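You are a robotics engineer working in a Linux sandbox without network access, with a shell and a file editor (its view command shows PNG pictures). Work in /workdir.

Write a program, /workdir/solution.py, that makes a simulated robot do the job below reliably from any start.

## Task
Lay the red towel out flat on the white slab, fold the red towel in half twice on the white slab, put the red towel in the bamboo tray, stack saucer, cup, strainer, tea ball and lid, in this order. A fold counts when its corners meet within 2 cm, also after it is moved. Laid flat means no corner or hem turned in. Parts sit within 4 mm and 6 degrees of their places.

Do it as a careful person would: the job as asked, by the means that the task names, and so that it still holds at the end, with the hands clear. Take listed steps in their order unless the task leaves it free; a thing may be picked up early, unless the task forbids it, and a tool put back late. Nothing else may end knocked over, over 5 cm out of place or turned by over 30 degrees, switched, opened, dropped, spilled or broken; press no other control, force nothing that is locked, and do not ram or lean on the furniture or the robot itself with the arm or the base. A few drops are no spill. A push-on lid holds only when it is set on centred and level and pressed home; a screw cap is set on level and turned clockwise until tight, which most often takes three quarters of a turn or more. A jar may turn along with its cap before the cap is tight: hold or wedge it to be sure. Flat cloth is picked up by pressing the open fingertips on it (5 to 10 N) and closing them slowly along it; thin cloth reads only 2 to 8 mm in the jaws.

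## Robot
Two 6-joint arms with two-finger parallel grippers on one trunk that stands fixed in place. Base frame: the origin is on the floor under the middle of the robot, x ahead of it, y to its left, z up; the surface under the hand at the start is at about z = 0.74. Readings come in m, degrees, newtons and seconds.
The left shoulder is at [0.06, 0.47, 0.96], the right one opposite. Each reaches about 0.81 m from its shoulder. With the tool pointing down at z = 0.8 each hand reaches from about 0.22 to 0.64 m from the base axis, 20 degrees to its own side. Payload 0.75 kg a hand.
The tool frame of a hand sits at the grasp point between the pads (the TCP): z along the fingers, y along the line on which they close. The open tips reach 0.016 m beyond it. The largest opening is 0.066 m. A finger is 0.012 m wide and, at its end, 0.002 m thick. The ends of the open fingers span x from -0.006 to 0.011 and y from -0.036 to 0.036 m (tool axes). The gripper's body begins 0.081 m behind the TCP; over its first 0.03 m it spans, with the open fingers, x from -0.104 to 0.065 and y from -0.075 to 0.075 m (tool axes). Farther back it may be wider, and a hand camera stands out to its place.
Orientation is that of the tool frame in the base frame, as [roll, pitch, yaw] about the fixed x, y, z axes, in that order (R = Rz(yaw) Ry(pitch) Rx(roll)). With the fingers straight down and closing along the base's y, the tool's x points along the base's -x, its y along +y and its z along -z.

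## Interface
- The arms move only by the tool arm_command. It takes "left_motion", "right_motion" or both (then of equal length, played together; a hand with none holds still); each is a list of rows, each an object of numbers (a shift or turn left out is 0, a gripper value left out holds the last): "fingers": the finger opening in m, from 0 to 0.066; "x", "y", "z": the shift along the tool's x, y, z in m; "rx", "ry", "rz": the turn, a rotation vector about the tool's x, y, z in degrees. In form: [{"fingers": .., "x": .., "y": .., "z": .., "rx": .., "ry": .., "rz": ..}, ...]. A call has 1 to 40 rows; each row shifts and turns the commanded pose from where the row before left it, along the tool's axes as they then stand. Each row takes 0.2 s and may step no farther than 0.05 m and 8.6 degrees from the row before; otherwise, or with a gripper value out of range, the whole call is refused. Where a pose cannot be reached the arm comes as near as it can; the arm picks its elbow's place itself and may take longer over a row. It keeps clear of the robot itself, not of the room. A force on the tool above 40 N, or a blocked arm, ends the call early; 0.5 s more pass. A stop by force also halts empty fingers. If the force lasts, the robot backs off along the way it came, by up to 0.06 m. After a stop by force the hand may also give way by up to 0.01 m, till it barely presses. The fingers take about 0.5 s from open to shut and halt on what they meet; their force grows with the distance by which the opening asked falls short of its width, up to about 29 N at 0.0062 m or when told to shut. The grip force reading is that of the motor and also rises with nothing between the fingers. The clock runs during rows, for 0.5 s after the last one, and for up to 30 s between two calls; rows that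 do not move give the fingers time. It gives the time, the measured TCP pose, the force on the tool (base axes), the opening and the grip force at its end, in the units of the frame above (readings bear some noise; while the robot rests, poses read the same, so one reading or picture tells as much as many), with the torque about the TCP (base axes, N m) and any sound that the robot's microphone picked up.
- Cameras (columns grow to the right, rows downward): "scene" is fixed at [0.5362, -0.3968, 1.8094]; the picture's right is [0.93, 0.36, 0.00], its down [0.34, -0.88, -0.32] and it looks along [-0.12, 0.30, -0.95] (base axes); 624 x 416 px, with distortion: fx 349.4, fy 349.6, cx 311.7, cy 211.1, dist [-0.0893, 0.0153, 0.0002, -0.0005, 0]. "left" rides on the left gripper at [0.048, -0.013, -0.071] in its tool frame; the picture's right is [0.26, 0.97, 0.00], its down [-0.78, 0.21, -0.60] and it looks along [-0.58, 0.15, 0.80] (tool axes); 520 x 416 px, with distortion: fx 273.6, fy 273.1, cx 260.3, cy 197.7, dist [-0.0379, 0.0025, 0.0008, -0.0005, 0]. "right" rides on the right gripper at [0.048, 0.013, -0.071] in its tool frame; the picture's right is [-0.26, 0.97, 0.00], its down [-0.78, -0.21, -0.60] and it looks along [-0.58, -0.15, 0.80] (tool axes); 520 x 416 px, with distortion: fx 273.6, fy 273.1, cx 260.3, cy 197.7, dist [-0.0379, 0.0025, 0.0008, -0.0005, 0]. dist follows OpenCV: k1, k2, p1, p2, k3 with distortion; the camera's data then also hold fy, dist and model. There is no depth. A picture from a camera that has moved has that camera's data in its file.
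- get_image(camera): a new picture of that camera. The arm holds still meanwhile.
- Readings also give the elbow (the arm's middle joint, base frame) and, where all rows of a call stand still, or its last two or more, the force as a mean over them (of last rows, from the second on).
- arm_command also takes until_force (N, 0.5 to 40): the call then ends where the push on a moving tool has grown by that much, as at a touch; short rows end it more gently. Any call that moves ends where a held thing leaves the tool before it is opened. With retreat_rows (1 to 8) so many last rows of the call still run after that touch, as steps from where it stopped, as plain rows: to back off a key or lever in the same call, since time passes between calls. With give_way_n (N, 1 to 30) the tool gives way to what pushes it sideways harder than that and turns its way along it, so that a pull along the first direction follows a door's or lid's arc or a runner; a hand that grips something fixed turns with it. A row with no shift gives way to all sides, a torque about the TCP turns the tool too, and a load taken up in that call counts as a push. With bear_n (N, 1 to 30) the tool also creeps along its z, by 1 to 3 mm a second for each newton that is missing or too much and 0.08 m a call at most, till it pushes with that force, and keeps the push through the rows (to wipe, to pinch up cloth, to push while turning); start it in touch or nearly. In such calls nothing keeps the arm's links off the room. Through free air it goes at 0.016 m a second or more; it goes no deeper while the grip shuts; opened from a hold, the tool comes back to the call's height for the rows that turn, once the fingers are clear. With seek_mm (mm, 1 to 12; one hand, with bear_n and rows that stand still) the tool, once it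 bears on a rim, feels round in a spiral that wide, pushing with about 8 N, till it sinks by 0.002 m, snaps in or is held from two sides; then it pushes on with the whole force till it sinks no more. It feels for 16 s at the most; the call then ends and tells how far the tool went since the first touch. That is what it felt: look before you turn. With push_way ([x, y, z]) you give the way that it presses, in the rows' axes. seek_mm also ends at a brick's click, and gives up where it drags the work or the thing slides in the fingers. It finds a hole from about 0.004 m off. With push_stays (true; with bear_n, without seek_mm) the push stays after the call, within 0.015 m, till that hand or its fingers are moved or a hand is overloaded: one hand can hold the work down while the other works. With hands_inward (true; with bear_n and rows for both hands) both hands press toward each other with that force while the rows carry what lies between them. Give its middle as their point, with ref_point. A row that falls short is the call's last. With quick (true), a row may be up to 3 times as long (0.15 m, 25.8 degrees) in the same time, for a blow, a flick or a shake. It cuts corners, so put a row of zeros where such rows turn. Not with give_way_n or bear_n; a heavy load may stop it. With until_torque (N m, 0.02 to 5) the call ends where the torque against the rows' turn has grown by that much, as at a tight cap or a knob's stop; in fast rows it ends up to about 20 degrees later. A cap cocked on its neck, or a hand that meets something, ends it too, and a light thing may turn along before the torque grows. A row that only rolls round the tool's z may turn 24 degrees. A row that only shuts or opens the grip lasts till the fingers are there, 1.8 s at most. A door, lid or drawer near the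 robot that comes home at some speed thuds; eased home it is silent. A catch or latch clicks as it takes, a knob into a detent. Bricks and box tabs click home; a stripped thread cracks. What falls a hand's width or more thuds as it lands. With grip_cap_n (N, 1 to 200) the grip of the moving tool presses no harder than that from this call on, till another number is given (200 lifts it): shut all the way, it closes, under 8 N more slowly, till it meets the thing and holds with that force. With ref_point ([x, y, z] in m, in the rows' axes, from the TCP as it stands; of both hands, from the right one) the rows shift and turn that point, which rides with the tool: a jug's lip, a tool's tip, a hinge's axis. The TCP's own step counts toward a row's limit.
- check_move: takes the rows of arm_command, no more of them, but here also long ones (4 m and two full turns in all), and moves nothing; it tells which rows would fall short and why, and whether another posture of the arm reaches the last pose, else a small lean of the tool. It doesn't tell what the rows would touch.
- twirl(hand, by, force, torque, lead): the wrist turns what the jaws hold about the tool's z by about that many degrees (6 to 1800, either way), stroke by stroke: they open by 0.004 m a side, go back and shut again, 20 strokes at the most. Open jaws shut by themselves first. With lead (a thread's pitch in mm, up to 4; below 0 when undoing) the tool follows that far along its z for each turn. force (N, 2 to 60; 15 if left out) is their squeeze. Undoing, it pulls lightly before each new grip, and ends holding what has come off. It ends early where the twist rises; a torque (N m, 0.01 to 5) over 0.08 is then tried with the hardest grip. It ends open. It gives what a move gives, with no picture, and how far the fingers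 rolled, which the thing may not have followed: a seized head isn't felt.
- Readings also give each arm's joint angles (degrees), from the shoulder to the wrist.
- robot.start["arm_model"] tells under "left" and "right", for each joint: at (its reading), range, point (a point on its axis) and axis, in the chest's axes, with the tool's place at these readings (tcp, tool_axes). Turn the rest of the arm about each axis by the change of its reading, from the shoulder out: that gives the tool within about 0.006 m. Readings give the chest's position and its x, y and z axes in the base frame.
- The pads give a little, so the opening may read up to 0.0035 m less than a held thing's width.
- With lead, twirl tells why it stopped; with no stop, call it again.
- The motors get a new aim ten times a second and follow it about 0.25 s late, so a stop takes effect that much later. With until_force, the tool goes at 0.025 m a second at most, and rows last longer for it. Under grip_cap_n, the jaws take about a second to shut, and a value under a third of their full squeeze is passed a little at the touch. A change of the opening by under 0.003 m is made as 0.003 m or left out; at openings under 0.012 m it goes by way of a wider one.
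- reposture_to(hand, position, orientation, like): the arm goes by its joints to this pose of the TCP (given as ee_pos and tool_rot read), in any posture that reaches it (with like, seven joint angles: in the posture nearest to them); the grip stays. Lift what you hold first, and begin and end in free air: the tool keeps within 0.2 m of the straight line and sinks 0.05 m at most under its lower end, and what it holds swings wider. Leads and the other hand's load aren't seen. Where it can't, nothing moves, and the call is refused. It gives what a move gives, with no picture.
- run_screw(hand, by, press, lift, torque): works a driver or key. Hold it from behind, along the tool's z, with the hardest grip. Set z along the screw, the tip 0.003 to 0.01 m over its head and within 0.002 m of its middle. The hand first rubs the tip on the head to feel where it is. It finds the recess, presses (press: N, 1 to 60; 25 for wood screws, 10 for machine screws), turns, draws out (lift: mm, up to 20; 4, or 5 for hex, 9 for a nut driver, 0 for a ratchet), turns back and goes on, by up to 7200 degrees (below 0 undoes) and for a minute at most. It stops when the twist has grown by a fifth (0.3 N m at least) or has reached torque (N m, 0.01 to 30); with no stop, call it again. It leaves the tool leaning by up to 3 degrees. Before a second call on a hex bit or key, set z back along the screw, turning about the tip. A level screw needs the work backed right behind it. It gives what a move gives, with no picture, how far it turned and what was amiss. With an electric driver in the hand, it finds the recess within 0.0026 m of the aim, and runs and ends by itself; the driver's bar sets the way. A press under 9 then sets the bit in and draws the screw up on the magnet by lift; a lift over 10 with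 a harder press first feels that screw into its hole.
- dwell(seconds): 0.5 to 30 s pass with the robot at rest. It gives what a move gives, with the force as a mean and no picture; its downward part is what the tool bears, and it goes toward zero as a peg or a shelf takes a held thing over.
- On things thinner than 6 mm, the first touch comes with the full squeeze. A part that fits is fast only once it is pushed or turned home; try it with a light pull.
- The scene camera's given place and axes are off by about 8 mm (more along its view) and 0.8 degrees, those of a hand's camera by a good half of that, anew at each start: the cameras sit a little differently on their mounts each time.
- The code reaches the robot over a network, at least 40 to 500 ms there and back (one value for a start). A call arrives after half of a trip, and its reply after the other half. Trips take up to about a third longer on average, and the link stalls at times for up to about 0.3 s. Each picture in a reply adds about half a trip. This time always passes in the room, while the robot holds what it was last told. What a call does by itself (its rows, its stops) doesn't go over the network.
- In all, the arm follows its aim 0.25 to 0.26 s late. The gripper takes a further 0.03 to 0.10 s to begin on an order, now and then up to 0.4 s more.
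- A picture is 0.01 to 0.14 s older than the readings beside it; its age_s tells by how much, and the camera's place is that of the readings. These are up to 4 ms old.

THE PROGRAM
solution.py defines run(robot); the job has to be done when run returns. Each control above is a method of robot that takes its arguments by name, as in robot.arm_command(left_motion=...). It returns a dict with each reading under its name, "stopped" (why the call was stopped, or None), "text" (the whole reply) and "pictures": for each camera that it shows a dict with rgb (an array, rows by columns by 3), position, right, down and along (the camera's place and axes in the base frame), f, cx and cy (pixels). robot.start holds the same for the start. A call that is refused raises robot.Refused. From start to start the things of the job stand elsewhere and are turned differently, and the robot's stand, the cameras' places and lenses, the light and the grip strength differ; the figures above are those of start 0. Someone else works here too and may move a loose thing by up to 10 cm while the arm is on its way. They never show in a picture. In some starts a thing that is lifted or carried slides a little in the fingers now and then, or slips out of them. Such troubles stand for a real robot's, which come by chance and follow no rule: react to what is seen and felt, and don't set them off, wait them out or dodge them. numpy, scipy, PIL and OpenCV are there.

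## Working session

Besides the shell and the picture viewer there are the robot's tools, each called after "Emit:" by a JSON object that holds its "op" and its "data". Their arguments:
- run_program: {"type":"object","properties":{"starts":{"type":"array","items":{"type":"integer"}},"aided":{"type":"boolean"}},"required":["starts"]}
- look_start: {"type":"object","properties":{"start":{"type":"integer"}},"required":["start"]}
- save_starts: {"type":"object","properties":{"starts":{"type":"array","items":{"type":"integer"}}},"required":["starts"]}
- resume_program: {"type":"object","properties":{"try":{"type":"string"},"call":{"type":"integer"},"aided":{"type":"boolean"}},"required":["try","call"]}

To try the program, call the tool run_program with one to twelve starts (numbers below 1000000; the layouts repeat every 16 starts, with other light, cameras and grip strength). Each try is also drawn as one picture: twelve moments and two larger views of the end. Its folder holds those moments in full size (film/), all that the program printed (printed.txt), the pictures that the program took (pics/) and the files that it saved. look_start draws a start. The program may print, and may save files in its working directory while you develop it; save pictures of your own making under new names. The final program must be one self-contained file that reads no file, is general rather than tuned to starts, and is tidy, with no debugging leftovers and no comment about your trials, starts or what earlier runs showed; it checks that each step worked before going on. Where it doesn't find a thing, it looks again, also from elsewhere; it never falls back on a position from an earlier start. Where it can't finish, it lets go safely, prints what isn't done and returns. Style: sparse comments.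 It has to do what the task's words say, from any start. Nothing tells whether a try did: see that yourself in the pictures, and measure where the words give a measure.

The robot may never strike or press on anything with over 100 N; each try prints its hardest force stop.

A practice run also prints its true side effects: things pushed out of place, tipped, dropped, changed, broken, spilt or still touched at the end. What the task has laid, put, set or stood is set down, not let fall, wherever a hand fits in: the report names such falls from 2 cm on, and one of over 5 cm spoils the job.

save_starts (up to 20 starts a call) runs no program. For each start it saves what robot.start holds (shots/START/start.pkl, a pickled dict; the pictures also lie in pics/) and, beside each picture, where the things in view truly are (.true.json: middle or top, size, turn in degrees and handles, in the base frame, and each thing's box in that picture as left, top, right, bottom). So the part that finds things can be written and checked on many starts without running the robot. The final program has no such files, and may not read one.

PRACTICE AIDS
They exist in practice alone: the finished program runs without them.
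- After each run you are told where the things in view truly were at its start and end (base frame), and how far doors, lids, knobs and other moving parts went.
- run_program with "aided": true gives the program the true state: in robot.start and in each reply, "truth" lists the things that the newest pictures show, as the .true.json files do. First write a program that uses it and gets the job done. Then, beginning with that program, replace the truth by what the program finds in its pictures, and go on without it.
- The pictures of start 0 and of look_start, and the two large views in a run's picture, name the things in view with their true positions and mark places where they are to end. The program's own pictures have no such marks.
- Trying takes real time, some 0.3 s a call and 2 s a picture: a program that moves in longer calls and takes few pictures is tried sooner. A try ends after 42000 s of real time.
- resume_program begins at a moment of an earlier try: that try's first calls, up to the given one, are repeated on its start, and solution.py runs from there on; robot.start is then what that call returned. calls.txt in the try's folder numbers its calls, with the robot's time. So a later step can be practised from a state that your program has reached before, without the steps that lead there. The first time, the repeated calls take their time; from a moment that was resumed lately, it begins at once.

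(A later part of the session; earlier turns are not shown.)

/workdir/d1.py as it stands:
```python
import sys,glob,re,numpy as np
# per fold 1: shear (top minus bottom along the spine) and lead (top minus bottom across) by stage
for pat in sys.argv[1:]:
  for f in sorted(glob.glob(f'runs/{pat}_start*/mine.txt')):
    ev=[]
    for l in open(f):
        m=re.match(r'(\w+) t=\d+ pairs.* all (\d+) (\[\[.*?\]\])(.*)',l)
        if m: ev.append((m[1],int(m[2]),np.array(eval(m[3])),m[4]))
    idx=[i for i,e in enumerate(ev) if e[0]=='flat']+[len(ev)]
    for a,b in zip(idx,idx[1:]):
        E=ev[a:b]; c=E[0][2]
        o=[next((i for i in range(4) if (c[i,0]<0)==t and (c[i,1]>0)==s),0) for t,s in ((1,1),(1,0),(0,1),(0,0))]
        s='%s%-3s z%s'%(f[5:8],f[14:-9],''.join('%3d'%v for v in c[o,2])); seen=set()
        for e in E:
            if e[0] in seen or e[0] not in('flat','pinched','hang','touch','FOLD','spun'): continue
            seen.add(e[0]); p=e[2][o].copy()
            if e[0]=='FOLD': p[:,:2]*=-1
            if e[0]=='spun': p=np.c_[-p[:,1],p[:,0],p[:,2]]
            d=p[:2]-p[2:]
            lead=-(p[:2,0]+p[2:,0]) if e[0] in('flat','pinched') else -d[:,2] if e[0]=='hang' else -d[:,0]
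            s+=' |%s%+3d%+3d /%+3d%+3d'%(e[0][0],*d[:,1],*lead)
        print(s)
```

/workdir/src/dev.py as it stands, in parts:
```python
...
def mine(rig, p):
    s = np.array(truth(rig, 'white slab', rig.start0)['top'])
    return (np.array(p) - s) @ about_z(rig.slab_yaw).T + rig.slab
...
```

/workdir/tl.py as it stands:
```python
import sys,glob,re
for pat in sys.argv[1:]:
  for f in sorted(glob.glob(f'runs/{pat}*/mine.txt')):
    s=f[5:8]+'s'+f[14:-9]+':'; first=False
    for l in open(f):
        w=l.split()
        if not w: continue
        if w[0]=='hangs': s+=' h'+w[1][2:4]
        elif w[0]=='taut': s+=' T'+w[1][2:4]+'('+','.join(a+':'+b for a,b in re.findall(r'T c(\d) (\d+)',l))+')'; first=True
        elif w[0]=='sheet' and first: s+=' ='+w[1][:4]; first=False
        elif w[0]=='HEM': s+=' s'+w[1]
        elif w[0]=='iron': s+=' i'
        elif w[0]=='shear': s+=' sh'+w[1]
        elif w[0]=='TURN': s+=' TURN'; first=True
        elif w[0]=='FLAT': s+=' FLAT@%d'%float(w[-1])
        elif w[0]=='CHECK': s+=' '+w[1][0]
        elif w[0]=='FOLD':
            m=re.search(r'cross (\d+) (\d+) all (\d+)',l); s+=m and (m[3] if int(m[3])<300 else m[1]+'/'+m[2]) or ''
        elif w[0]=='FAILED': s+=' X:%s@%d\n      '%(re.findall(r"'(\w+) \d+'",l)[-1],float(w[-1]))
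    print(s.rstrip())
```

Emit:
{"op": "run_program", "data": {"starts": [56,57,58,59,60,61,62,63,64,65,66,71], "aided": true}}

```text
start 56: the program ran to its end; ended at 816 s after 413 calls; force stops 0; side effects: none; picture: runs/166_start56/film.png
truly, at the start (base frame, m): red towel middle [0.578, 0.054, 0.761], its own corners [[0.61, 0.162, 0.741], [0.527, 0.043, 0.741], [0.551, -0.066, 0.741], [0.642, 0.111, 0.741]], 19% lying open; white slab top [0.498, -0.07, 0.74], turned -90.0 degrees; towel tray top [0.456, -0.425, 0.746], turned -86.0 degrees; green saucer middle [0.426, 0.22, 0.757], turned -86.0 degrees; green tea cup middle [0.51, 0.302, 0.783], turned -86.0 degrees; tea strainer middle [0.544, 0.209, 0.771], turned -86.0 degrees; pressed tea ball middle [0.631, 0.216, 0.762], turned -87.0 degrees; green cup lid middle [0.612, 0.305, 0.766], turned -86.0 degrees; tea board middle [0.515, 0.255, 0.747], turned -86.0 degrees; bamboo tray middle [0.456, -0.425, 0.751], turned -86.0 degrees
truly, at the end (base frame, m): red towel middle [0.482, -0.073, 0.746], its own corners [[0.506, 0.114, 0.758], [0.37, -0.249, 0.743], [0.578, -0.268, 0.744], [0.54, 0.09, 0.761]], 60% lying open; white slab top [0.498, -0.07, 0.74], turned -90.0 degrees; towel tray top [0.461, -0.428, 0.746], turned -89.0 degrees; green saucer middle [0.426, 0.22, 0.757], turned -86.0 degrees; green tea cup middle [0.426, 0.221, 0.788], turned -99.0 degrees; green cup lid middle [0.424, 0.222, 0.833], turned -102.0 degrees; bamboo tray middle [0.461, -0.428, 0.751], turned -89.0 degrees
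Not done: folding the towel into the tray (it did not come out neatly folded).
RESULT t=598 pairs 388 360 cross 42 209 all 389 [[73, 540, 18], [-80, 184, 3], [127, 155, 4], [106, 514, 21]]
TEA [('1.0', '31'), ('1.4', '14'), ('1.0', '-7'), ('1.0', '31')] 814.9

start 57: the program ran to its end; ended at 800 s after 483 calls; force stops 0; side effects: none; picture: runs/166_start57/film.png
truly, at the start (base frame, m): red towel middle [0.563, 0.052, 0.76], its own corners [[0.603, 0.163, 0.741], [0.512, 0.047, 0.741], [0.54, -0.07, 0.741], [0.663, 0.089, 0.741]], 22% lying open; white slab top [0.448, -0.02, 0.74], turned -90.0 degrees; towel tray top [0.435, -0.298, 0.746], turned -84.0 degrees; green saucer middle [0.303, 0.278, 0.757], turned -137.0 degrees; green tea cup middle [0.668, 0.216, 0.773], turned -141.0 degrees; tea strainer middle [0.464, 0.261, 0.771], turned 169.0 degrees; pressed tea ball middle [0.53, 0.27, 0.762], turned -87.0 degrees; green cup lid middle [0.551, 0.356, 0.766], turned -88.0 degrees; tea board middle [0.415, 0.309, 0.747], turned -86.0 degrees; bamboo tray middle [0.435, -0.298, 0.751], turned -84.0 degrees
truly, at the end (base frame, m): red towel middle [0.395, -0.031, 0.749], its own corners [[0.37, 0.146, 0.755], [0.317, -0.208, 0.742], [0.548, -0.175, 0.741], [0.36, 0.161, 0.741]], 48% lying open; white slab top [0.448, -0.02, 0.74], turned -90.0 degrees; towel tray top [0.441, -0.304, 0.746], turned -88.0 degrees; green saucer middle [0.303, 0.278, 0.757], turned -137.0 degrees; green tea cup middle [0.305, 0.279, 0.788], turned -127.0 degrees; green cup lid middle [0.303, 0.279, 0.833], turned -114.0 degrees; tea board middle [0.415, 0.309, 0.747], turned -86.0 degrees; bamboo tray middle [0.441, -0.304, 0.751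], turned -88.0 degrees
Not done: folding the towel into the tray (it did not come out neatly folded).
RESULT t=630 pairs 358 385 cross 23 233 all 385 [[-30, 450, 15], [-112, 102, 2], [121, 116, 1], [-39, 466, 1]]
TEA [('2.2', '31'), ('2.0', '14'), ('4.1', '-7'), ('0.0', '31')] 799.5

start 58: the program ran to its end; ended at 965 s after 509 calls; force stops 0; side effects: none; picture: runs/166_start58/film.png
truly, at the start (base frame, m): red towel middle [0.554, 0.105, 0.76], its own corners [[0.548, 0.225, 0.74], [0.489, 0.09, 0.741], [0.607, 0.009, 0.741], [0.583, 0.228, 0.741]], 27% lying open; white slab top [0.448, -0.02, 0.74], turned -90.0 degrees; towel tray top [0.421, -0.305, 0.746], turned -81.0 degrees; green saucer middle [0.314, 0.263, 0.758], turned -87.0 degrees; green tea cup middle [0.4, 0.342, 0.783], turned -87.0 degrees; tea strainer middle [0.49, 0.325, 0.772], turned -34.0 degrees; pressed tea ball middle [0.519, 0.255, 0.763], turned -97.0 degrees; green cup lid middle [0.747, 0.298, 0.756], turned -51.0 degrees; tea board middle [0.405, 0.296, 0.748], turned -87.0 degrees; bamboo tray middle [0.421, -0.305, 0.751], turned -81.0 degrees
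truly, at the end (base frame, m): red towel middle [0.424, -0.081, 0.743], its own corners [[0.287, -0.224, 0.741], [0.616, -0.019, 0.742], [0.614, -0.017, 0.745], [0.294, -0.223, 0.742]], 49% lying open; white slab top [0.448, -0.02, 0.74], turned -90.0 degrees; towel tray top [0.422, -0.309, 0.746], turned -83.0 degrees; green saucer middle [0.272, 0.246, 0.757], turned -107.0 degrees; green tea cup middle [0.273, 0.246, 0.788], turned -123.0 degrees; green cup lid middle [0.273, 0.246, 0.833], turned -68.0 degrees; bamboo tray middle [0.422, -0.309, 0.751], turned -83.0 degrees; tea board middle [0.368, 0.246, 0.747], turned -107.0 degrees
Not done: folding the towel into the tray (it did not come out neatly folded).
RESULT t=779 pairs 388 381 cross 7 4 all 388 [[-122, 102, 1], [233, 257, 2], [231, 260, 5], [-115, 102, 2]]
TEA [('1.0', '31'), ('1.0', '14'), ('1.4', '-7'), ('1.0', '31')] 964.9

start 59: the program ran to its end; ended at 813 s after 469 calls; force stops 0; side effects: none; picture: runs/166_start59/film.png
truly, at the start (base frame, m): red towel middle [0.598, 0.093, 0.761], its own corners [[0.636, 0.204, 0.742], [0.543, 0.086, 0.741], [0.574, -0.04, 0.741], [0.655, 0.157, 0.741]], 24% lying open; white slab top [0.498, 0.03, 0.74], turned -90.0 degrees; towel tray top [0.462, -0.335, 0.746], turned -120.0 degrees; green saucer middle [0.381, 0.341, 0.757], turned -93.0 degrees; green tea cup middle [0.542, 0.432, 0.783], turned -154.0 degrees; tea strainer middle [0.497, 0.316, 0.771], turned -93.0 degrees; pressed tea ball middle [0.584, 0.312, 0.762], turned -94.0 degrees; green cup lid middle [0.676, 0.446, 0.756], turned -137.0 degrees; tea board middle [0.474, 0.365, 0.747], turned -93.0 degrees; bamboo tray middle [0.462, -0.335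, 0.751], turned -120.0 degrees
truly, at the end (base frame, m): red towel middle [0.454, -0.076, 0.743], its own corners [[0.64, -0.011, 0.741], [0.35, -0.243, 0.741], [0.349, -0.241, 0.746], [0.639, -0.014, 0.742]], 49% lying open; white slab top [0.498, 0.03, 0.74], turned -90.0 degrees; towel tray top [0.465, -0.339, 0.746], turned -121.0 degrees; green saucer middle [0.381, 0.341, 0.757], turned -93.0 degrees; green tea cup middle [0.382, 0.341, 0.788], turned -172.0 degrees; green cup lid middle [0.382, 0.343, 0.833], turned -158.0 degrees; bamboo tray middle [0.465, -0.339, 0.751], turned -121.0 degrees; tea board middle [0.474, 0.365, 0.747], turned -93.0 degrees
Not done: folding the towel into the tray (it did not come out neatly folded).
RESULT t=622 pairs 371 368 cross 3 5 all 371 [[-10, 371, 1], [-146, 26, 1], [-148, 27, 6], [-9, 368, 2]]
TEA [('1.0', '31'), ('1.0', '14'), ('3.0', '-7'), ('1.0', '31')] 812.4

start 60: the program ran to its end; ended at 943 s after 554 calls; force stops 0; side effects: none; picture: runs/166_start60/film.png
truly, at the start (base frame, m): red towel middle [0.618, 0.201, 0.761], its own corners [[0.659, 0.314, 0.742], [0.565, 0.208, 0.742], [0.622, 0.094, 0.741], [0.7, 0.2, 0.741]], 23% lying open; white slab top [0.448, 0.08, 0.74], turned -90.0 degrees; towel tray top [0.447, -0.323, 0.746], turned -94.0 degrees; green saucer middle [0.302, 0.358, 0.757], turned 30.0 degrees; green tea cup middle [0.543, 0.446, 0.783], turned 84.0 degrees; tea strainer middle [0.41, 0.458, 0.771], turned 114.0 degrees; pressed tea ball middle [0.546, 0.358, 0.762], turned -81.0 degrees; green cup lid middle [0.697, 0.316, 0.756], turned -29.0 degrees; tea board middle [0.427, 0.386, 0.747], turned -80.0 degrees; bamboo tray middle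 [0.447, -0.323, 0.751], turned -94.0 degrees
truly, at the end (base frame, m): red towel middle [0.421, -0.082, 0.743], its own corners [[0.302, -0.233, 0.748], [0.61, -0.028, 0.744], [0.607, -0.027, 0.742], [0.299, -0.239, 0.744]], 49% lying open; white slab top [0.448, 0.08, 0.74], turned -90.0 degrees; towel tray top [0.457, -0.326, 0.746], turned -96.0 degrees; green saucer middle [0.302, 0.358, 0.757], turned 30.0 degrees; green tea cup middle [0.305, 0.357, 0.788], turned 62.0 degrees; tea strainer middle [0.305, 0.357, 0.802], turned 92.0 degrees; green cup lid middle [0.305, 0.356, 0.833], turned -41.0 degrees; tea board middle [0.427, 0.386, 0.747], turned -80.0 degrees; bamboo tray middle [0.457, -0.326, 0.751], turned -96.0 degrees
Not done: folding the towel into the tray (it did not come out neatly folded).
RESULT t=769 pairs 370 374 cross 8 4 all 376 [[-154, 79, 8], [138, 307, 4], [134, 308, 2], [-157, 73, 4]]
TEA [('3.2', '31'), ('0.0', '14'), ('1.0', '-7'), ('1.0', '31')] 942.5

start 61: the program ran to its end; ended at 1446 s after 717 calls; force stops 0; side effects: none; picture: runs/166_start61/film.png
truly, at the start (base frame, m): red towel middle [0.619, 0.116, 0.763], its own corners [[0.619, 0.231, 0.741], [0.567, 0.093, 0.742], [0.647, 0.005, 0.741], [0.64, 0.203, 0.741]], 22% lying open; white slab top [0.498, 0.03, 0.74], turned -90.0 degrees; towel tray top [0.5, -0.37, 0.746], turned -73.0 degrees; green saucer middle [0.343, 0.299, 0.757], turned 68.0 degrees; green tea cup middle [0.471, 0.422, 0.783], turned -90.0 degrees; tea strainer middle [0.498, 0.327, 0.771], turned -90.0 degrees; pressed tea ball middle [0.585, 0.327, 0.762], turned -91.0 degrees; green cup lid middle [0.692, 0.299, 0.756], turned 114.0 degrees;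 tea board middle [0.473, 0.375, 0.747], turned -90.0 degrees; bamboo tray middle [0.5, -0.37, 0.751], turned -73.0 degrees
truly, at the end (base frame, m): red towel middle [0.415, -0.027, 0.745], its own corners [[0.446, 0.095, 0.741], [0.425, 0.08, 0.746], [0.527, 0.009, 0.743], [0.523, 0.01, 0.745]], 31% lying open; white slab top [0.498, 0.03, 0.74], turned -90.0 degrees; towel tray top [0.505, -0.371, 0.746], turned -75.0 degrees; green saucer middle [0.344, 0.299, 0.757], turned 67.0 degrees; green tea cup middle [0.345, 0.298, 0.788], turned -114.0 degrees; green cup lid middle [0.343, 0.298, 0.833], turned 115.0 degrees; tea board middle [0.473, 0.375, 0.747], turned -90.0 degrees; bamboo tray middle [0.505, -0.371, 0.751], turned -75.0 degrees
Not done: folding the towel into the tray (it did not come out neatly folded).
RESULT t=1217 pairs 26 5 cross 115 124 all 124 [[79, 461, 1], [55, 452, 6], [132, 355, 3], [129, 357, 5]]
TEA [('1.4', '31'), ('1.0', '14'), ('0.0', '-8'), ('1.0', '31')] 1445.0

start 62: the program ran to its end; ended at 1055 s after 590 calls; force stops 0; side effects: none; picture: runs/166_start62/film.png
truly, at the start (base frame, m): red towel middle [0.556, 0.089, 0.761], its own corners [[0.548, 0.211, 0.742], [0.506, 0.069, 0.741], [0.584, -0.026, 0.741], [0.62, 0.194, 0.741]], 25% lying open; white slab top [0.448, -0.02, 0.74], turned -90.0 degrees; towel tray top [0.449, -0.399, 0.746], turned -77.0 degrees; green saucer middle [0.31, 0.285, 0.757], turned -88.0 degrees; green tea cup middle [0.424, 0.307, 0.783], turned -13.0 degrees; tea strainer middle [0.705, 0.229, 0.761], turned 41.0 degrees; pressed tea ball middle [0.515, 0.273, 0.762], turned -89.0 degrees; green cup lid middle [0.534, 0.367, 0.766], turned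 127.0 degrees; tea board middle [0.401, 0.316, 0.747], turned -88.0 degrees; bamboo tray middle [0.449, -0.399, 0.751], turned -77.0 degrees
truly, at the end (base frame, m): red towel middle [0.434, -0.411, 0.749], its own corners [[0.327, -0.379, 0.759], [0.327, -0.373, 0.756], [0.332, -0.366, 0.747], [0.333, -0.372, 0.755]], 27% lying open; white slab top [0.448, -0.02, 0.74], turned -90.0 degrees; towel tray top [0.455, -0.399, 0.746], turned -79.0 degrees; green saucer middle [0.31, 0.285, 0.757], turned -88.0 degrees; green tea cup middle [0.311, 0.285, 0.788], turned -25.0 degrees; green cup lid middle [0.309, 0.285, 0.833], turned 107.0 degrees; bamboo tray middle [0.455, -0.399, 0.751], turned -79.0 degrees; tea board middle [0.401, 0.316, 0.747], turned -88.0 degrees
Not done: folding the towel into the tray (it did not come out neatly folded).
RESULT t=870 pairs 7 10 cross 10 12 all 18 [[-118, 49, 19], [-117, 55, 16], [-111, 60, 7], [-111, 54, 15]]
TEA [('1.0', '31'), ('2.0', '14'), ('1.0', '-7'), ('0.0', '31')] 1054.3

start 63: the program ran to its end; ended at 817 s after 469 calls; force stops 0; side effects: none; picture: runs/166_start63/film.png
truly, at the start (base frame, m): red towel middle [0.603, 0.144, 0.762], its own corners [[0.613, 0.263, 0.742], [0.553, 0.135, 0.741], [0.634, 0.024, 0.741], [0.643, 0.227, 0.741]], 22% lying open; white slab top [0.498, 0.03, 0.74], turned -90.0 degrees; towel tray top [0.483, -0.364, 0.746], turned -106.0 degrees; green saucer middle [0.391, 0.292, 0.757], turned 84.0 degrees; green tea cup middle [0.355, 0.416, 0.783], turned -65.0 degrees; tea strainer middle [0.501, 0.321, 0.771], turned -92.0 degrees; pressed tea ball middle [0.588, 0.318, 0.762], turned -94.0 degrees; green cup lid middle [0.616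, 0.409, 0.766], turned 90.0 degrees; tea board middle [0.478, 0.37, 0.747], turned -92.0 degrees; bamboo tray middle [0.483, -0.364, 0.751], turned -106.0 degrees
truly, at the end (base frame, m): red towel middle [0.372, 0.029, 0.745], its own corners [[0.358, -0.161, 0.748], [0.371, 0.212, 0.755], [0.359, 0.211, 0.761], [0.369, -0.161, 0.755]], 35% lying open; white slab top [0.498, 0.03, 0.74], turned -90.0 degrees; towel tray top [0.489, -0.369, 0.746], turned -109.0 degrees; green saucer middle [0.391, 0.292, 0.757], turned 84.0 degrees; green tea cup middle [0.392, 0.292, 0.788], turned -82.0 degrees; green cup lid middle [0.391, 0.292, 0.833], turned 69.0 degrees; tea board middle [0.478, 0.37, 0.747], turned -93.0 degrees; bamboo tray middle [0.489, -0.369, 0.751], turned -109.0 degrees
Not done: folding the towel into the tray (it did not come out neatly folded).
RESULT t=642 pairs 373 372 cross 13 13 all 373 [[-183, 158, 8], [-280, 519, 15], [-291, 514, 21], [-172, 161, 15]]
TEA [('1.0', '31'), ('1.0', '14'), ('1.0', '-8'), ('0.0', '31')] 816.6

start 64: the program ran to its end; ended at 892 s after 512 calls; force stops 0; side effects: none; picture: runs/166_start64/film.png
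truly, at the start (base frame, m): red towel middle [0.526, 0.111, 0.76], its own corners [[0.582, 0.207, 0.742], [0.473, 0.121, 0.741], [0.503, -0.007, 0.741], [0.597, 0.148, 0.744]], 25% lying open; white slab top [0.448, -0.02, 0.74], turned -90.0 degrees; towel tray top [0.464, -0.36, 0.746], turned -104.0 degrees; green saucer middle [0.318, 0.258, 0.757], turned -25.0 degrees; green tea cup middle [0.421, 0.372, 0.783], turned -90.0 degrees; tea strainer middle [0.634, 0.316, 0.761], turned 72.0 degrees; pressed tea ball middle [0.535, 0.277, 0.762], turned -91.0 degrees; green cup lid middle [0.309, 0.372, 0.766], turned 86.0 degrees; tea board middle [0.423, 0.325, 0.747], turned -90.0 degrees; bamboo tray middle [0.464, -0.36, 0.751], turned -104.0 degrees
truly, at the end (base frame, m): red towel middle [0.424, -0.079, 0.742], its own corners [[0.615, -0.017, 0.742], [0.311, -0.24, 0.741], [0.303, -0.243, 0.741], [0.618, -0.008, 0.741]], 51% lying open; white slab top [0.448, -0.02, 0.74], turned -90.0 degrees; towel tray top [0.466, -0.365, 0.746], turned -106.0 degrees; green saucer middle [0.318, 0.258, 0.757], turned -25.0 degrees; green tea cup middle [0.318, 0.257, 0.788], turned -114.0 degrees; green cup lid middle [0.317, 0.259, 0.833], turned 69.0 degrees; tea board middle [0.423, 0.325, 0.747], turned -90.0 degrees; bamboo tray middle [0.466, -0.365, 0.751], turned -106.0 degrees
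Not done: folding the towel into the tray (it did not come out neatly folded).
RESULT t=707 pairs 377 393 cross 10 9 all 393 [[59, 371, 2], [-182, 81, 1], [-189, 76, 1], [60, 380, 1]]
TEA [('1.0', '31'), ('2.0', '14'), ('4.0', '-7'), ('1.0', '31')] 891.5

start 65: the program ran to its end; ended at 1011 s after 605 calls; force stops 0; side effects: none; picture: runs/166_start65/film.png
truly, at the start (base frame, m): red towel middle [0.51, 0.071, 0.762], its own corners [[0.546, 0.179, 0.742], [0.462, 0.062, 0.741], [0.536, -0.044, 0.741], [0.604, 0.168, 0.741]], 24% lying open; white slab top [0.448, -0.02, 0.74], turned -90.0 degrees; towel tray top [0.408, -0.34, 0.746], turned -89.0 degrees; green saucer middle [0.306, 0.364, 0.757], turned -4.0 degrees; green tea cup middle [0.402, 0.37, 0.783], turned -92.0 degrees; tea strainer middle [0.427, 0.254, 0.771], turned -108.0 degrees; pressed tea ball middle [0.512, 0.27, 0.762], turned -94.0 degrees; green cup lid middle [0.548, 0.386, 0.766], turned 112.0 degrees; tea board middle [0.402, 0.323, 0.747], turned -92.0 degrees; bamboo tray middle [0.408, -0.34, 0.751], turned -89.0 degrees
truly, at the end (base frame, m): red towel middle [0.446, -0.046, 0.745], its own corners [[0.522, 0.047, 0.742], [0.518, 0.043, 0.741], [0.55, -0.005, 0.741], [0.55, -0.001, 0.742]], 29% lying open; white slab top [0.448, -0.02, 0.74], turned -90.0 degrees; towel tray top [0.414, -0.338, 0.746], turned -92.0 degrees; green saucer middle [0.306, 0.364, 0.757], turned -4.0 degrees; green tea cup middle [0.306, 0.365, 0.788], turned -100.0 degrees; green cup lid middle [0.306, 0.365, 0.833], turned 102.0 degrees; tea board middle [0.402, 0.323, 0.747], turned -92.0 degrees; bamboo tray middle [0.414, -0.338, 0.751], turned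 -92.0 degrees
Not done: folding the towel into the tray (it did not come out neatly folded).
RESULT t=837 pairs 6 4 cross 56 58 all 59 [[105, 388, 2], [101, 384, 1], [134, 336, 1], [134, 340, 2]]
TEA [('1.0', '31'), ('1.0', '14'), ('1.0', '-7'), ('1.0', '31')] 1010.6

start 66: the program ran to its end; ended at 868 s after 471 calls; force stops 0; side effects: none; picture: runs/166_start66/film.png
truly, at the start (base frame, m): red towel middle [0.595, 0.174, 0.762], its own corners [[0.614, 0.284, 0.742], [0.545, 0.157, 0.741], [0.584, 0.044, 0.741], [0.68, 0.236, 0.741]], 23% lying open; white slab top [0.448, 0.03, 0.74], turned -90.0 degrees; towel tray top [0.466, -0.365, 0.746], turned -78.0 degrees; green saucer middle [0.314, 0.348, 0.757], turned -168.0 degrees; green tea cup middle [0.676, 0.348, 0.773], turned 108.0 degrees; tea strainer middle [0.435, 0.305, 0.771], turned 163.0 degrees; pressed tea ball middle [0.535, 0.327, 0.762], turned -91.0 degrees; green cup lid middle [0.483, 0.446, 0.766], turned 3.0 degrees; tea board middle [0.423, 0.375, 0.747], turned -90.0 degrees; bamboo tray middle [0.466, -0.365, 0.751], turned -78.0 degrees
truly, at the end (base frame, m): red towel middle [0.351, 0.008, 0.749], its own corners [[0.489, -0.144, 0.744], [0.414, 0.066, 0.749], [0.275, 0.17, 0.741], [0.295, -0.148, 0.772]], 40% lying open; white slab top [0.448, 0.03, 0.74], turned -90.0 degrees; towel tray top [0.471, -0.368, 0.746], turned -80.0 degrees; green saucer middle [0.314, 0.348, 0.757], turned -168.0 degrees; green tea cup middle [0.315, 0.348, 0.788], turned 94.0 degrees; green cup lid middle [0.314, 0.347, 0.833], turned -21.0 degrees; tea board middle [0.423, 0.375, 0.747], turned -90.0 degrees; bamboo tray middle [0.471, -0.368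, 0.751], turned -80.0 degrees
Not done: folding the towel into the tray (it did not come out neatly folded).
RESULT t=625 pairs 223 320 cross 196 174 all 380 [[63, 215, 4], [30, 435, 9], [-87, 564, 1], [-128, 248, 32]]
TEA [('1.0', '31'), ('1.4', '14'), ('1.0', '-7'), ('0.0', '31')] 867.9

start 71: the program ran to its end; ended at 843 s after 451 calls; force stops 0; side effects: tea cup broken; picture: runs/166_start71/film.png
truly, at the start (base frame, m): red towel middle [0.567, 0.102, 0.761], its own corners [[0.609, 0.216, 0.742], [0.519, 0.11, 0.741], [0.555, -0.01, 0.741], [0.668, 0.121, 0.741]], 25% lying open; white slab top [0.448, 0.03, 0.74], turned -90.0 degrees; towel tray top [0.386, -0.348, 0.746], turned -88.0 degrees; green saucer middle [0.681, 0.282, 0.747], turned -93.0 degrees; green tea cup middle [0.311, 0.442, 0.783], turned 166.0 degrees; tea strainer middle [0.433, 0.316, 0.771], turned 85.0 degrees; pressed tea ball middle [0.51, 0.318, 0.762], turned -92.0 degrees; green cup lid middle [0.565, 0.407, 0.762], turned -7.0 degrees; tea board middle [0.399, 0.367, 0.747], turned -91.0 degrees; bamboo tray middle [0.386, -0.348, 0.751], turned -88.0 degrees
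truly, at the end (base frame, m): red towel middle [0.427, -0.082, 0.742], its own corners [[0.303, -0.244, 0.741], [0.617, -0.015, 0.741], [0.614, -0.02, 0.753], [0.315, -0.244, 0.752]], 51% lying open; white slab top [0.448, 0.03, 0.74], turned -90.0 degrees; towel tray top [0.392, -0.348, 0.746], turned -92.0 degrees; green saucer middle [0.681, 0.282, 0.747], turned -93.0 degrees; tea strainer middle [0.433, 0.316, 0.771], turned 85.0 degrees; pressed tea ball middle [0.51, 0.318, 0.762], turned -92.0 degrees; green cup lid middle [0.565, 0.407, 0.762], turned -7.0 degrees; bamboo tray middle [0.392, -0.348, 0.751], turned -92.0 degrees; tea board middle [0.399, 0.367, 0.747], turned -91.0 degrees
Not done: folding the towel into the tray (it did not come out neatly folded).
RESULT t=589 pairs 389 374 cross 16 13 all 389 [[-86, 104, 1], [228, 334, 1], [225, 329, 13], [-74, 104, 12]]
Not done: stacking the tea things (the cup was not found).
TEA [('9153.8', '-60772'), ('8904.3', '60796'), ('77.0', '-9'), ('160.3', '-9')] 842.1
```

```bash
cd /workdir; python3 d3.py 166 | cut -c1-150; python3 tl.py 166 | cut -c1-700; sed -n '/^cup/,$p' runs/166_start71/mine.txt | cut -c1-200 | head -20
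```

```text
== spun x [ 198.  195. -199. -195.] y [67. 69. 66. 68.] z [4. 1. 1. 2.] all [397, 397, 397]
== pinched x [ 173.  175. -179. -173.] y [78. 77. 75. 78.] z [4. 1. 1. 2.] all [355, 355, 353]
== raised x [ 169.  171. -173. -167.] y [76. 75. 72. 75.] z [4. 1. 1. 2.] all [348, 347, 341]
== hang0 x [-291. -307. -304. -306.] y [63. 57. 56. 66.] z [38. 39. 37. 55.] all [30, 24, 22]
== touch0 x [-180. -188. -196. -187.] y [85. 77. 80. 82.] z [1. 5. 5. 6.] all [21, 22, 10]
== laid0 x [-170. -177. -186. -176.] y [78. 71. 73. 76.] z [1. 5. 6. 6.] all [20, 22, 11]
== hang1 x [-300. -310. -308. -312.] y [60. 26. 21. 61.] z [40. 29. 25. 54.] all [102, 26, 21]
== touch1 x [-186. -209. -218. -194.] y [82. 47. 48. 78.] z [1. 6. 3. 5.] all [110, 24, 16]
== laid1 x [-176. -194. -203. -182.] y [74. 34. 35. 69.] z [2. 6. 3. 6.] all [112, 25, 16]
== hang2 x [-303. -308. -305. -315.] y [66. 14. 12. 66.] z [41. 23. 19. 55.] all [119, 27, 58]
== touch2 x [-189. -216. -230. -199.] y [79. 23. 28. 73.] z [2. 6. 3. 4.] all [124, 26, 58]
== laid2 x [-174. -192. -206. -183.] y [73. 14. 18. 66.] z [2. 5. 3. 4.] all [124, 25, 57]
== steered x [-174. -194. -207. -178.] y [65.  6.  9. 59.] z [2. 5. 2. 4.] all [125, 25, 58]
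== freed x [-176. -197. -208. -177.] y [66.  7. 10. 63.] z [2. 5. 3. 4.] all [124, 21, 59]
== FOLD1 x [ -79. -106. -118.  -80.] y [80. 23. 27. 77.] z [2. 5. 3. 4.] all [124, 21, 59]
== RESULT x [52. 13. 22. 51.] y [250. 297. 299. 250.] z [4. 8. 7. 7.] all [124, 18, 59]
== before x [-174. -183. -190. -173.] y [60. 54. 47. 56.] z [1. 7. 7. 6.] all [21]
== shut x [-175. -184. -191. -174.] y [59. 54. 47. 55.] z [1. 7. 6. 6.] all [21]
== entry x [-164. -173. -181. -164.] y [67. 62. 56. 63.] z [1. 7. 6. 6.] all [21]
== down x [-117. -120. -126. -117.] y [51. 46. 39. 45.] z [ 7. 20. 24. 19.] all [23]
== FOLD2 x [-110. -114. -120. -111.] y [70. 64. 59. 64.] z [ 7. 20. 24. 18.] all [23]
166s56: h45 T42(0:15,2:13) T32(3:20,2:14) =0.82 s6 s6 s6 s1 s2 i i sh1(4) FLAT@380 T24/5 X:second_fold@457
       TURN =0.61 s6 X:flatten@566
       X:put_towel_away@570
166s57: h45 T41(0:2,2:19) T29(0:3,1:14) =0.44 X:flatten@146
       h45 T42(3:3,1:32) T31(3:5,2:20) =0.74 s6 s6 s1 s6 s6 s1 i s1 i i sh-7(-6) sh-2(-0) FLAT@473 T7/6 X:second_fold@541
       TURN =0.54 X:flatten@604
       X:put_towel_away@606
166s58: h38 T36(1:97,0:28) h43 T38(2:28,0:27) h36 T38(2:28,0:23) h42 T42(2:29,0:22) T34(2:23,3:28) =0.67 s6 s1 s6 s6 s2 i s0 i s1 TURN =0.88 s6 s2 i i sh1(3) FLAT@675 T7/4 X:second_fold@746
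       X:put_towel_away@754
166s59: h45 T43(0:27,2:17) T30(3:34,2:17) =0.71 s6 s4 s1 s3 TURN =0.89 s6 s2 i s2 i i sh8(6) sh4(2) sh1(-2) FLAT@523 T3/4 X:second_fold@592
       X:put_towel_away@600
166s60: h30 h44 T43(2:24,0:25) T33(2:23,3:24) =0.82 s6 s1 i i sh5(5) sh1(2) FLAT@338 T2/5 X:second_fold@407
       TURN =0.35 X:flatten@471
       h43 T43(1:26,3:26) T32(2:21,3:26) =0.90 s6 i i sh3(4) FLAT@672 T5/5 X:second_fold@739
       X:put_towel_away@747
166s61: h23 h45 T41(2:38,0:10) T32(2:54,3:35) =0.63 X:flatten@253
       h42 T37(2:17,0:23) h41 T39(2:16,0:27) h44 T40(2:5,0:25) X:draw@466
       =0.59 h32 T25(0:31,1:47) h42 T43(0:30,2:17) T32(3:16,2:16) =0.84 s6 s1 s3 s2 s3 TURN =0.89 s6 s2 i i sh-6(-8) sh-1(-4) FLAT@1050 T8/5 F124 X:folded@1186
       X:put_towel_away@1189
166s62: h36 T40(0:29,2:20) h44 T42(0:19,2:20) T32(3:17,2:20) =0.94 s3 s1 TURN =0.84 s6 s2 i s2 i TURN =0.91 s6 s2 s3 TURN =0.90 s6 s2 s2 i i sh-4(-4) sh-1(-2) FLAT@687 T6/9 T21 F23 X:folded@842
       X:put_towel_away@846
166s63: h22 h45 T43(2:20,0:22) T34(1:3,0:21) =0.99 i s2 i s1 i i sh6(5) sh3(3) FLAT@385 T12/12 X:second_fold@466
       TURN =0.36 X:flatten@555
       X:take@612
       X:put_towel_away@617
166s64: h45 T43(0:26,2:29) T29(3:14,2:29) =0.78 s6 s2 s3 s3 TURN =0.84 s6 s6 s2 i s2 i i sh-1(-0) FLAT@436 F7/4 X:folded@465
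       TURN =0.90 s6 s1 i i sh-4(-2) sh-0(1) FLAT@597 T3/3 X:second_fold@676
       X:put_towel_away@684
166s65: h44 T40(3:21,1:22) h45 T42(3:26,1:22) T31(3:26,2:8) =0.69 s6 s1 s1 s4 i i sh-3(-2) FLAT@330 T3/4 X:second_fold@396
       TURN =0.58 s6 s6 s1 s6 s2 s0 s1 i s0 i i sh-7(-5) sh-5(-3) sh-2(0) FLAT@703 T2/2 F59 X:folded@812
       X:put_towel_away@814
166s66: h45 T43(2:11,0:27) T31(1:29,0:28) =0.87 s4 i i sh1(5) FLAT@255 F16/13 X:folded@287
       TURN =0.46 X:flatten@334
       X:take@406
       h45 T36(2:16,0:18) h34 T40(2:16,0:16) T33(2:16,3:26) =0.40 X:flatten@596
       X:put_towel_away@599
166s71: h43 T42(2:9,0:17) T30(2:10,3:20) =0.86 s6 s2 i s1 i i sh-2(7) s1 i s2 i TURN =0.89 s6 i i sh-3(-1) FLAT@480 T14/13 X:second_fold@556
       X:put_towel_away@564
       X:locate@676
       X:locate@755
       X:locate@834
cup 607.6
   at grip [-0.8 -0.9 -1.4] tilt 18 gap 0.0602 19.9
   SLIP 0.0003 [0.3612 0.4329 0.9004]
   spot cup [(array([0.592 , 0.322 , 0.7422]), 0.1997135579586029)]
   see cup [0.5858 0.323  0.7422] tilt 0 support 0.13 T[ 9044.6  -493.5 60798. ] t140
   spot cup [(array([0.596 , 0.286 , 0.7422]), 0.24252621829509735)]
   see cup [0.5826 0.2964 0.7422] tilt 0 support 0.05 T[ 9041.4  -520.  60798. ] t140
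   spot cup [(array([0.618 , 0.242 , 0.7522]), 0.27926507592201233)]
   spot cup [(array([0.588 , 0.312 , 0.7422]), 0.19850221276283264)]
   see cup [0.5846 0.3201 0.7422] tilt 0 support 0.11 T[ 9043.4  -496.3 60798. ] t140
   spot cup [(array([0.628 , 0.244 , 0.7422]), 0.28446099162101746)]
   see cup [0.6327 0.2712 0.7366] tilt 19 support 0.15 T[ 9102.3  -546.3 60790.6] t140
   spot cup [(array([0.594 , 0.272 , 0.7522]), 0.2556159496307373)]
FAILED Trouble('the cup was not found') ['stack 2167', 'locate 2062'] 676.3
cup 700.2
   see cup [0.5845 0.3222 0.7422] tilt 0 support 0.15 T[ 9043.3  -494.2 60798. ] t140
   spot cup [(array([0.636 , 0.348 , 0.7522]), 0.24263297021389008)]
   see cup [0.6371 0.3583 0.7522] tilt 0 support 0.08 T[ 9095.9  -458.1 60808. ] t140
   spot cup [(array([0.598 , 0.304 , 0.7522]), 0.24090130627155304)]
   spot cup [(array([0.59  , 0.322 , 0.7422]), 0.1986227035522461)]
```

```bash
cd /workdir && cat > p3.sh <<'E'
for f in runs/$1_start*/mine.txt; do awk -v f=${f:5:11} '/^spun/{s=1; printf "%s pairs %s %s |", f,$4,$5} s&&/down (left|right)/{sub(/ +down /,""); printf " %s", $0} s&&/shut \[/{sub(/ +shut /,""); printf " "$0} s&&/^pinched/{print " => " $(NF-1), $NF; s=0}' $f; done | sed 's/  */ /g; s/np.float64//g; s/tilt/t/g; s/left/L/; s/right/R/'
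E
bash p3.sh 166; python3 d1.py 166 | cut -c1-170
```

```text
166_start56 pairs 382 371 | L [-1.7 2.6 6.6] t 35 R [-3.8 -0.8 5. ] t 27 [(0.0022, 33.4), (0.0026, 32.3)] => 0.0022 0.0026
166_start57 pairs 389 394 | L [-0.9 2.2 2.4] t 35 R [-3.1 0. 4.7] t 34 [(0.005, 6.0), (0.0022, 32.9)] => 0.0036 0.0022
166_start58 pairs 396 389 | L [-1. 2.9 7.9] t 35 R [ 1.2 -0.3 1.7] t 34 [(0.0019, 23.9), (0.0038, 23.9)] => 0.0019 0.0038
166_start59 pairs 394 391 | L [-0.1 -0. 6.3] t 34 R [-0.8 0.3 2.7] t 34 [(0.0022, 32.3), (0.0036, 32.0)] => 0.0022 0.0036
166_start60 pairs 394 393 | L [1.5 3.5 4.6] t 35 R [-1.4 -2. 1.7] t 34 [(0.0037, 29.5), (0.0066, 13.5)] => 0.0037 0.0066
166_start60 pairs 389 389 | L [-0.2 1.3 8.9] t 35 R [0.2 0.5 1.2] t 34 [(0.0022, 29.5), (0.0022, 30.2)] => 0.0022 0.0022
166_start61 pairs 393 389 | L [-0.5 4. 8.8] t 35 R [ 0.4 -1.3 1.9] t 32 [(0.0034, 33.4), (0.0027, 33.0)] => 0.0034 0.0027
166_start62 pairs 396 392 | L [ 0.1 4.4 11.2] t 35 R [-0.5 0.3 3.9] t 34 [(0.0043, 21.3), (0.0043, 3.4)] => 0.0043 0.0035
166_start63 pairs 394 389 | L [-0.1 1.8 2.8] t 34 R [-1.2 -0.1 1.6] t 31 [(0.0018, 27.6), (0.0041, 2.6)] => 0.0018 0.0032
166_start64 pairs 392 396 | L [ 2.6 -1.6 3.2] t 34 R [ 0.3 -0.3 2.4] t 34 [(0.0059, 4.7), (0.0022, 32.8)] => 0.0039 0.0022
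166_start65 pairs 395 394 | L [0.5 0. 1.3] t 34 R [-1.3 0.3 1.6] t 34 [(0.0021, 33.4), (0.0021, 32.9)] => 0.0021 0.0021
166_start65 pairs 395 396 | L [ 0.9 -0.5 1. ] t 34 R [-0.2 -0.4 3.9] t 34 [(0.0038, 33.2), (0.0032, 32.8)] => 0.0038 0.0032
166_start71 pairs 392 386 | L [1. 2.9 9.3] t 35 R [-1.3 -0.1 2.2] t 34 [(0.0045, 8.5), (0.0022, 32.8)] => 0.0035 0.0022
16656  z  1  6  1 10 |f -3 -4 / -1 +3 |p -3 +0 / +0 +6 |h -2-11 / -9 -8 |t -4-15 / +2+16 |F -5-16 / +1+14 |s -5-16 / +1+15
16657  z  1  1  5 10 |f +1 +2 / -3 +2 |p +0 +3 / -1 -1 |h +5 +5 /-11 -7 |t +0 +7 / -2 -1 |F +0 +7 / -1 -1 |s +1 +6 / -1 -1
16658  z  3  3  1  6 |f -5 -1 / +1 +2 |p +0 +1 / -2 +4 |h -6 -7 /-11-11 |t -5 +1 / -3 -2 |F -5 +1 / -3 -2 |s -5 +1 / -3 -3
16659  z  2  1 11  4 |f +0 +3 / +2 +3 |p +1 +0 / +6 +2 |h +3 +2 / -8 -9 |t +0 +1 / -1 +2 |F -1 +2 / -1 +2 |s -1 +2 / -1 +3
16660  z  4  1  3  4 |f +1 -6 / -4 -2 |p -1 -4 / -3 +1 |h +2 -7 /-12 -9 |t -2 -3 / +1 +1 |F -1 -2 / +1 +1 |s -1 -2 / +1 +1
16660  z  6  1  1  1 |f -2 -5 / -8 -3 |p -6 -1 / -6 +0 |h -3 -7 /-13 -8 |t -3 -3 / -3 +3 |F -3 -3 / -2 +3 |s -3 -3 / -2 +3
16661  z  1  1 10 17 |f +4 -1 / +1 -7 |p +4 +3 / +4 -2 |h +7 +5 / -6 -7 |t +5+10 / -1 +8 |F +5 +8 / -1 +2 |s +5 +7 / -1 +1
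16662  z  4  1 10  1 |f +2 +2 / +3 +1 |p +1 +2 / +5 +1 |h +3 +3 / -9-11 |t +0 +5 / -4 +8 |F +0 +4 / -4 +4 |s +1 +5 / -3 +4
16663  z  3 11  6  4 |f -4 -5 / -2 -1 |p -8 -4 / +0 -2 |h -4 -6 / -7-11 |t -7 -5 / +7 +1 |F -9 -2 / +6 -2 |s -8 -3 / +6 -1
16664  z  1  1  8  7 |f +1 +4 / +2 +6 |p +1 +3 / +3 +5 |h +1 +3 /-10 -4 |t +0 +5 / -1 +5 |F +0 +5 / -1 +4
16664  z  1  1  4  3 |f -1 -1 / -3 -3 |p -4 +1 / +0 -2 |h +2 +0 /-13 -8 |t -1 +2 / -1 +0 |F -2 +2 / -1 +0 |s -2 +2 / +0 +0
16665  z  1  1  2 12 |f +7 +4 / -6 +2 |p +4 +6 / -3 +3 |h +4 +1 /-11 -7 |t +3 +2 / +4 +0 |F +2 +1 / +3 -2 |s +3 +1 / +1 -2
16665  z  1  1  2  1 |f +1 +0 / -3 +1 |p +0 +2 / +2 -1 |h +5 -1 / -7-14 |t +1 +0 / +0 -1 |F +1 +0 / +1 +0 |s +2 +1 / +0 -1
16666  z 11 10  8  1 |f -2 -8 / -3 +0 |p -7 -2 / -3 +4 |h -4 -1 /-15-15 |t -6 -6 / -5 -4 |F -6 -5 / -6 -3
16671  z  9 10  6  2 |f +3 +2 / -1 +2 |p +0 +2 / +2 +4 |h -1 +4 /-11-10 |t -3 +3 / +2 -1 |F -4 +3 / +3 -1 |s -4 +3 / +2 -2
```

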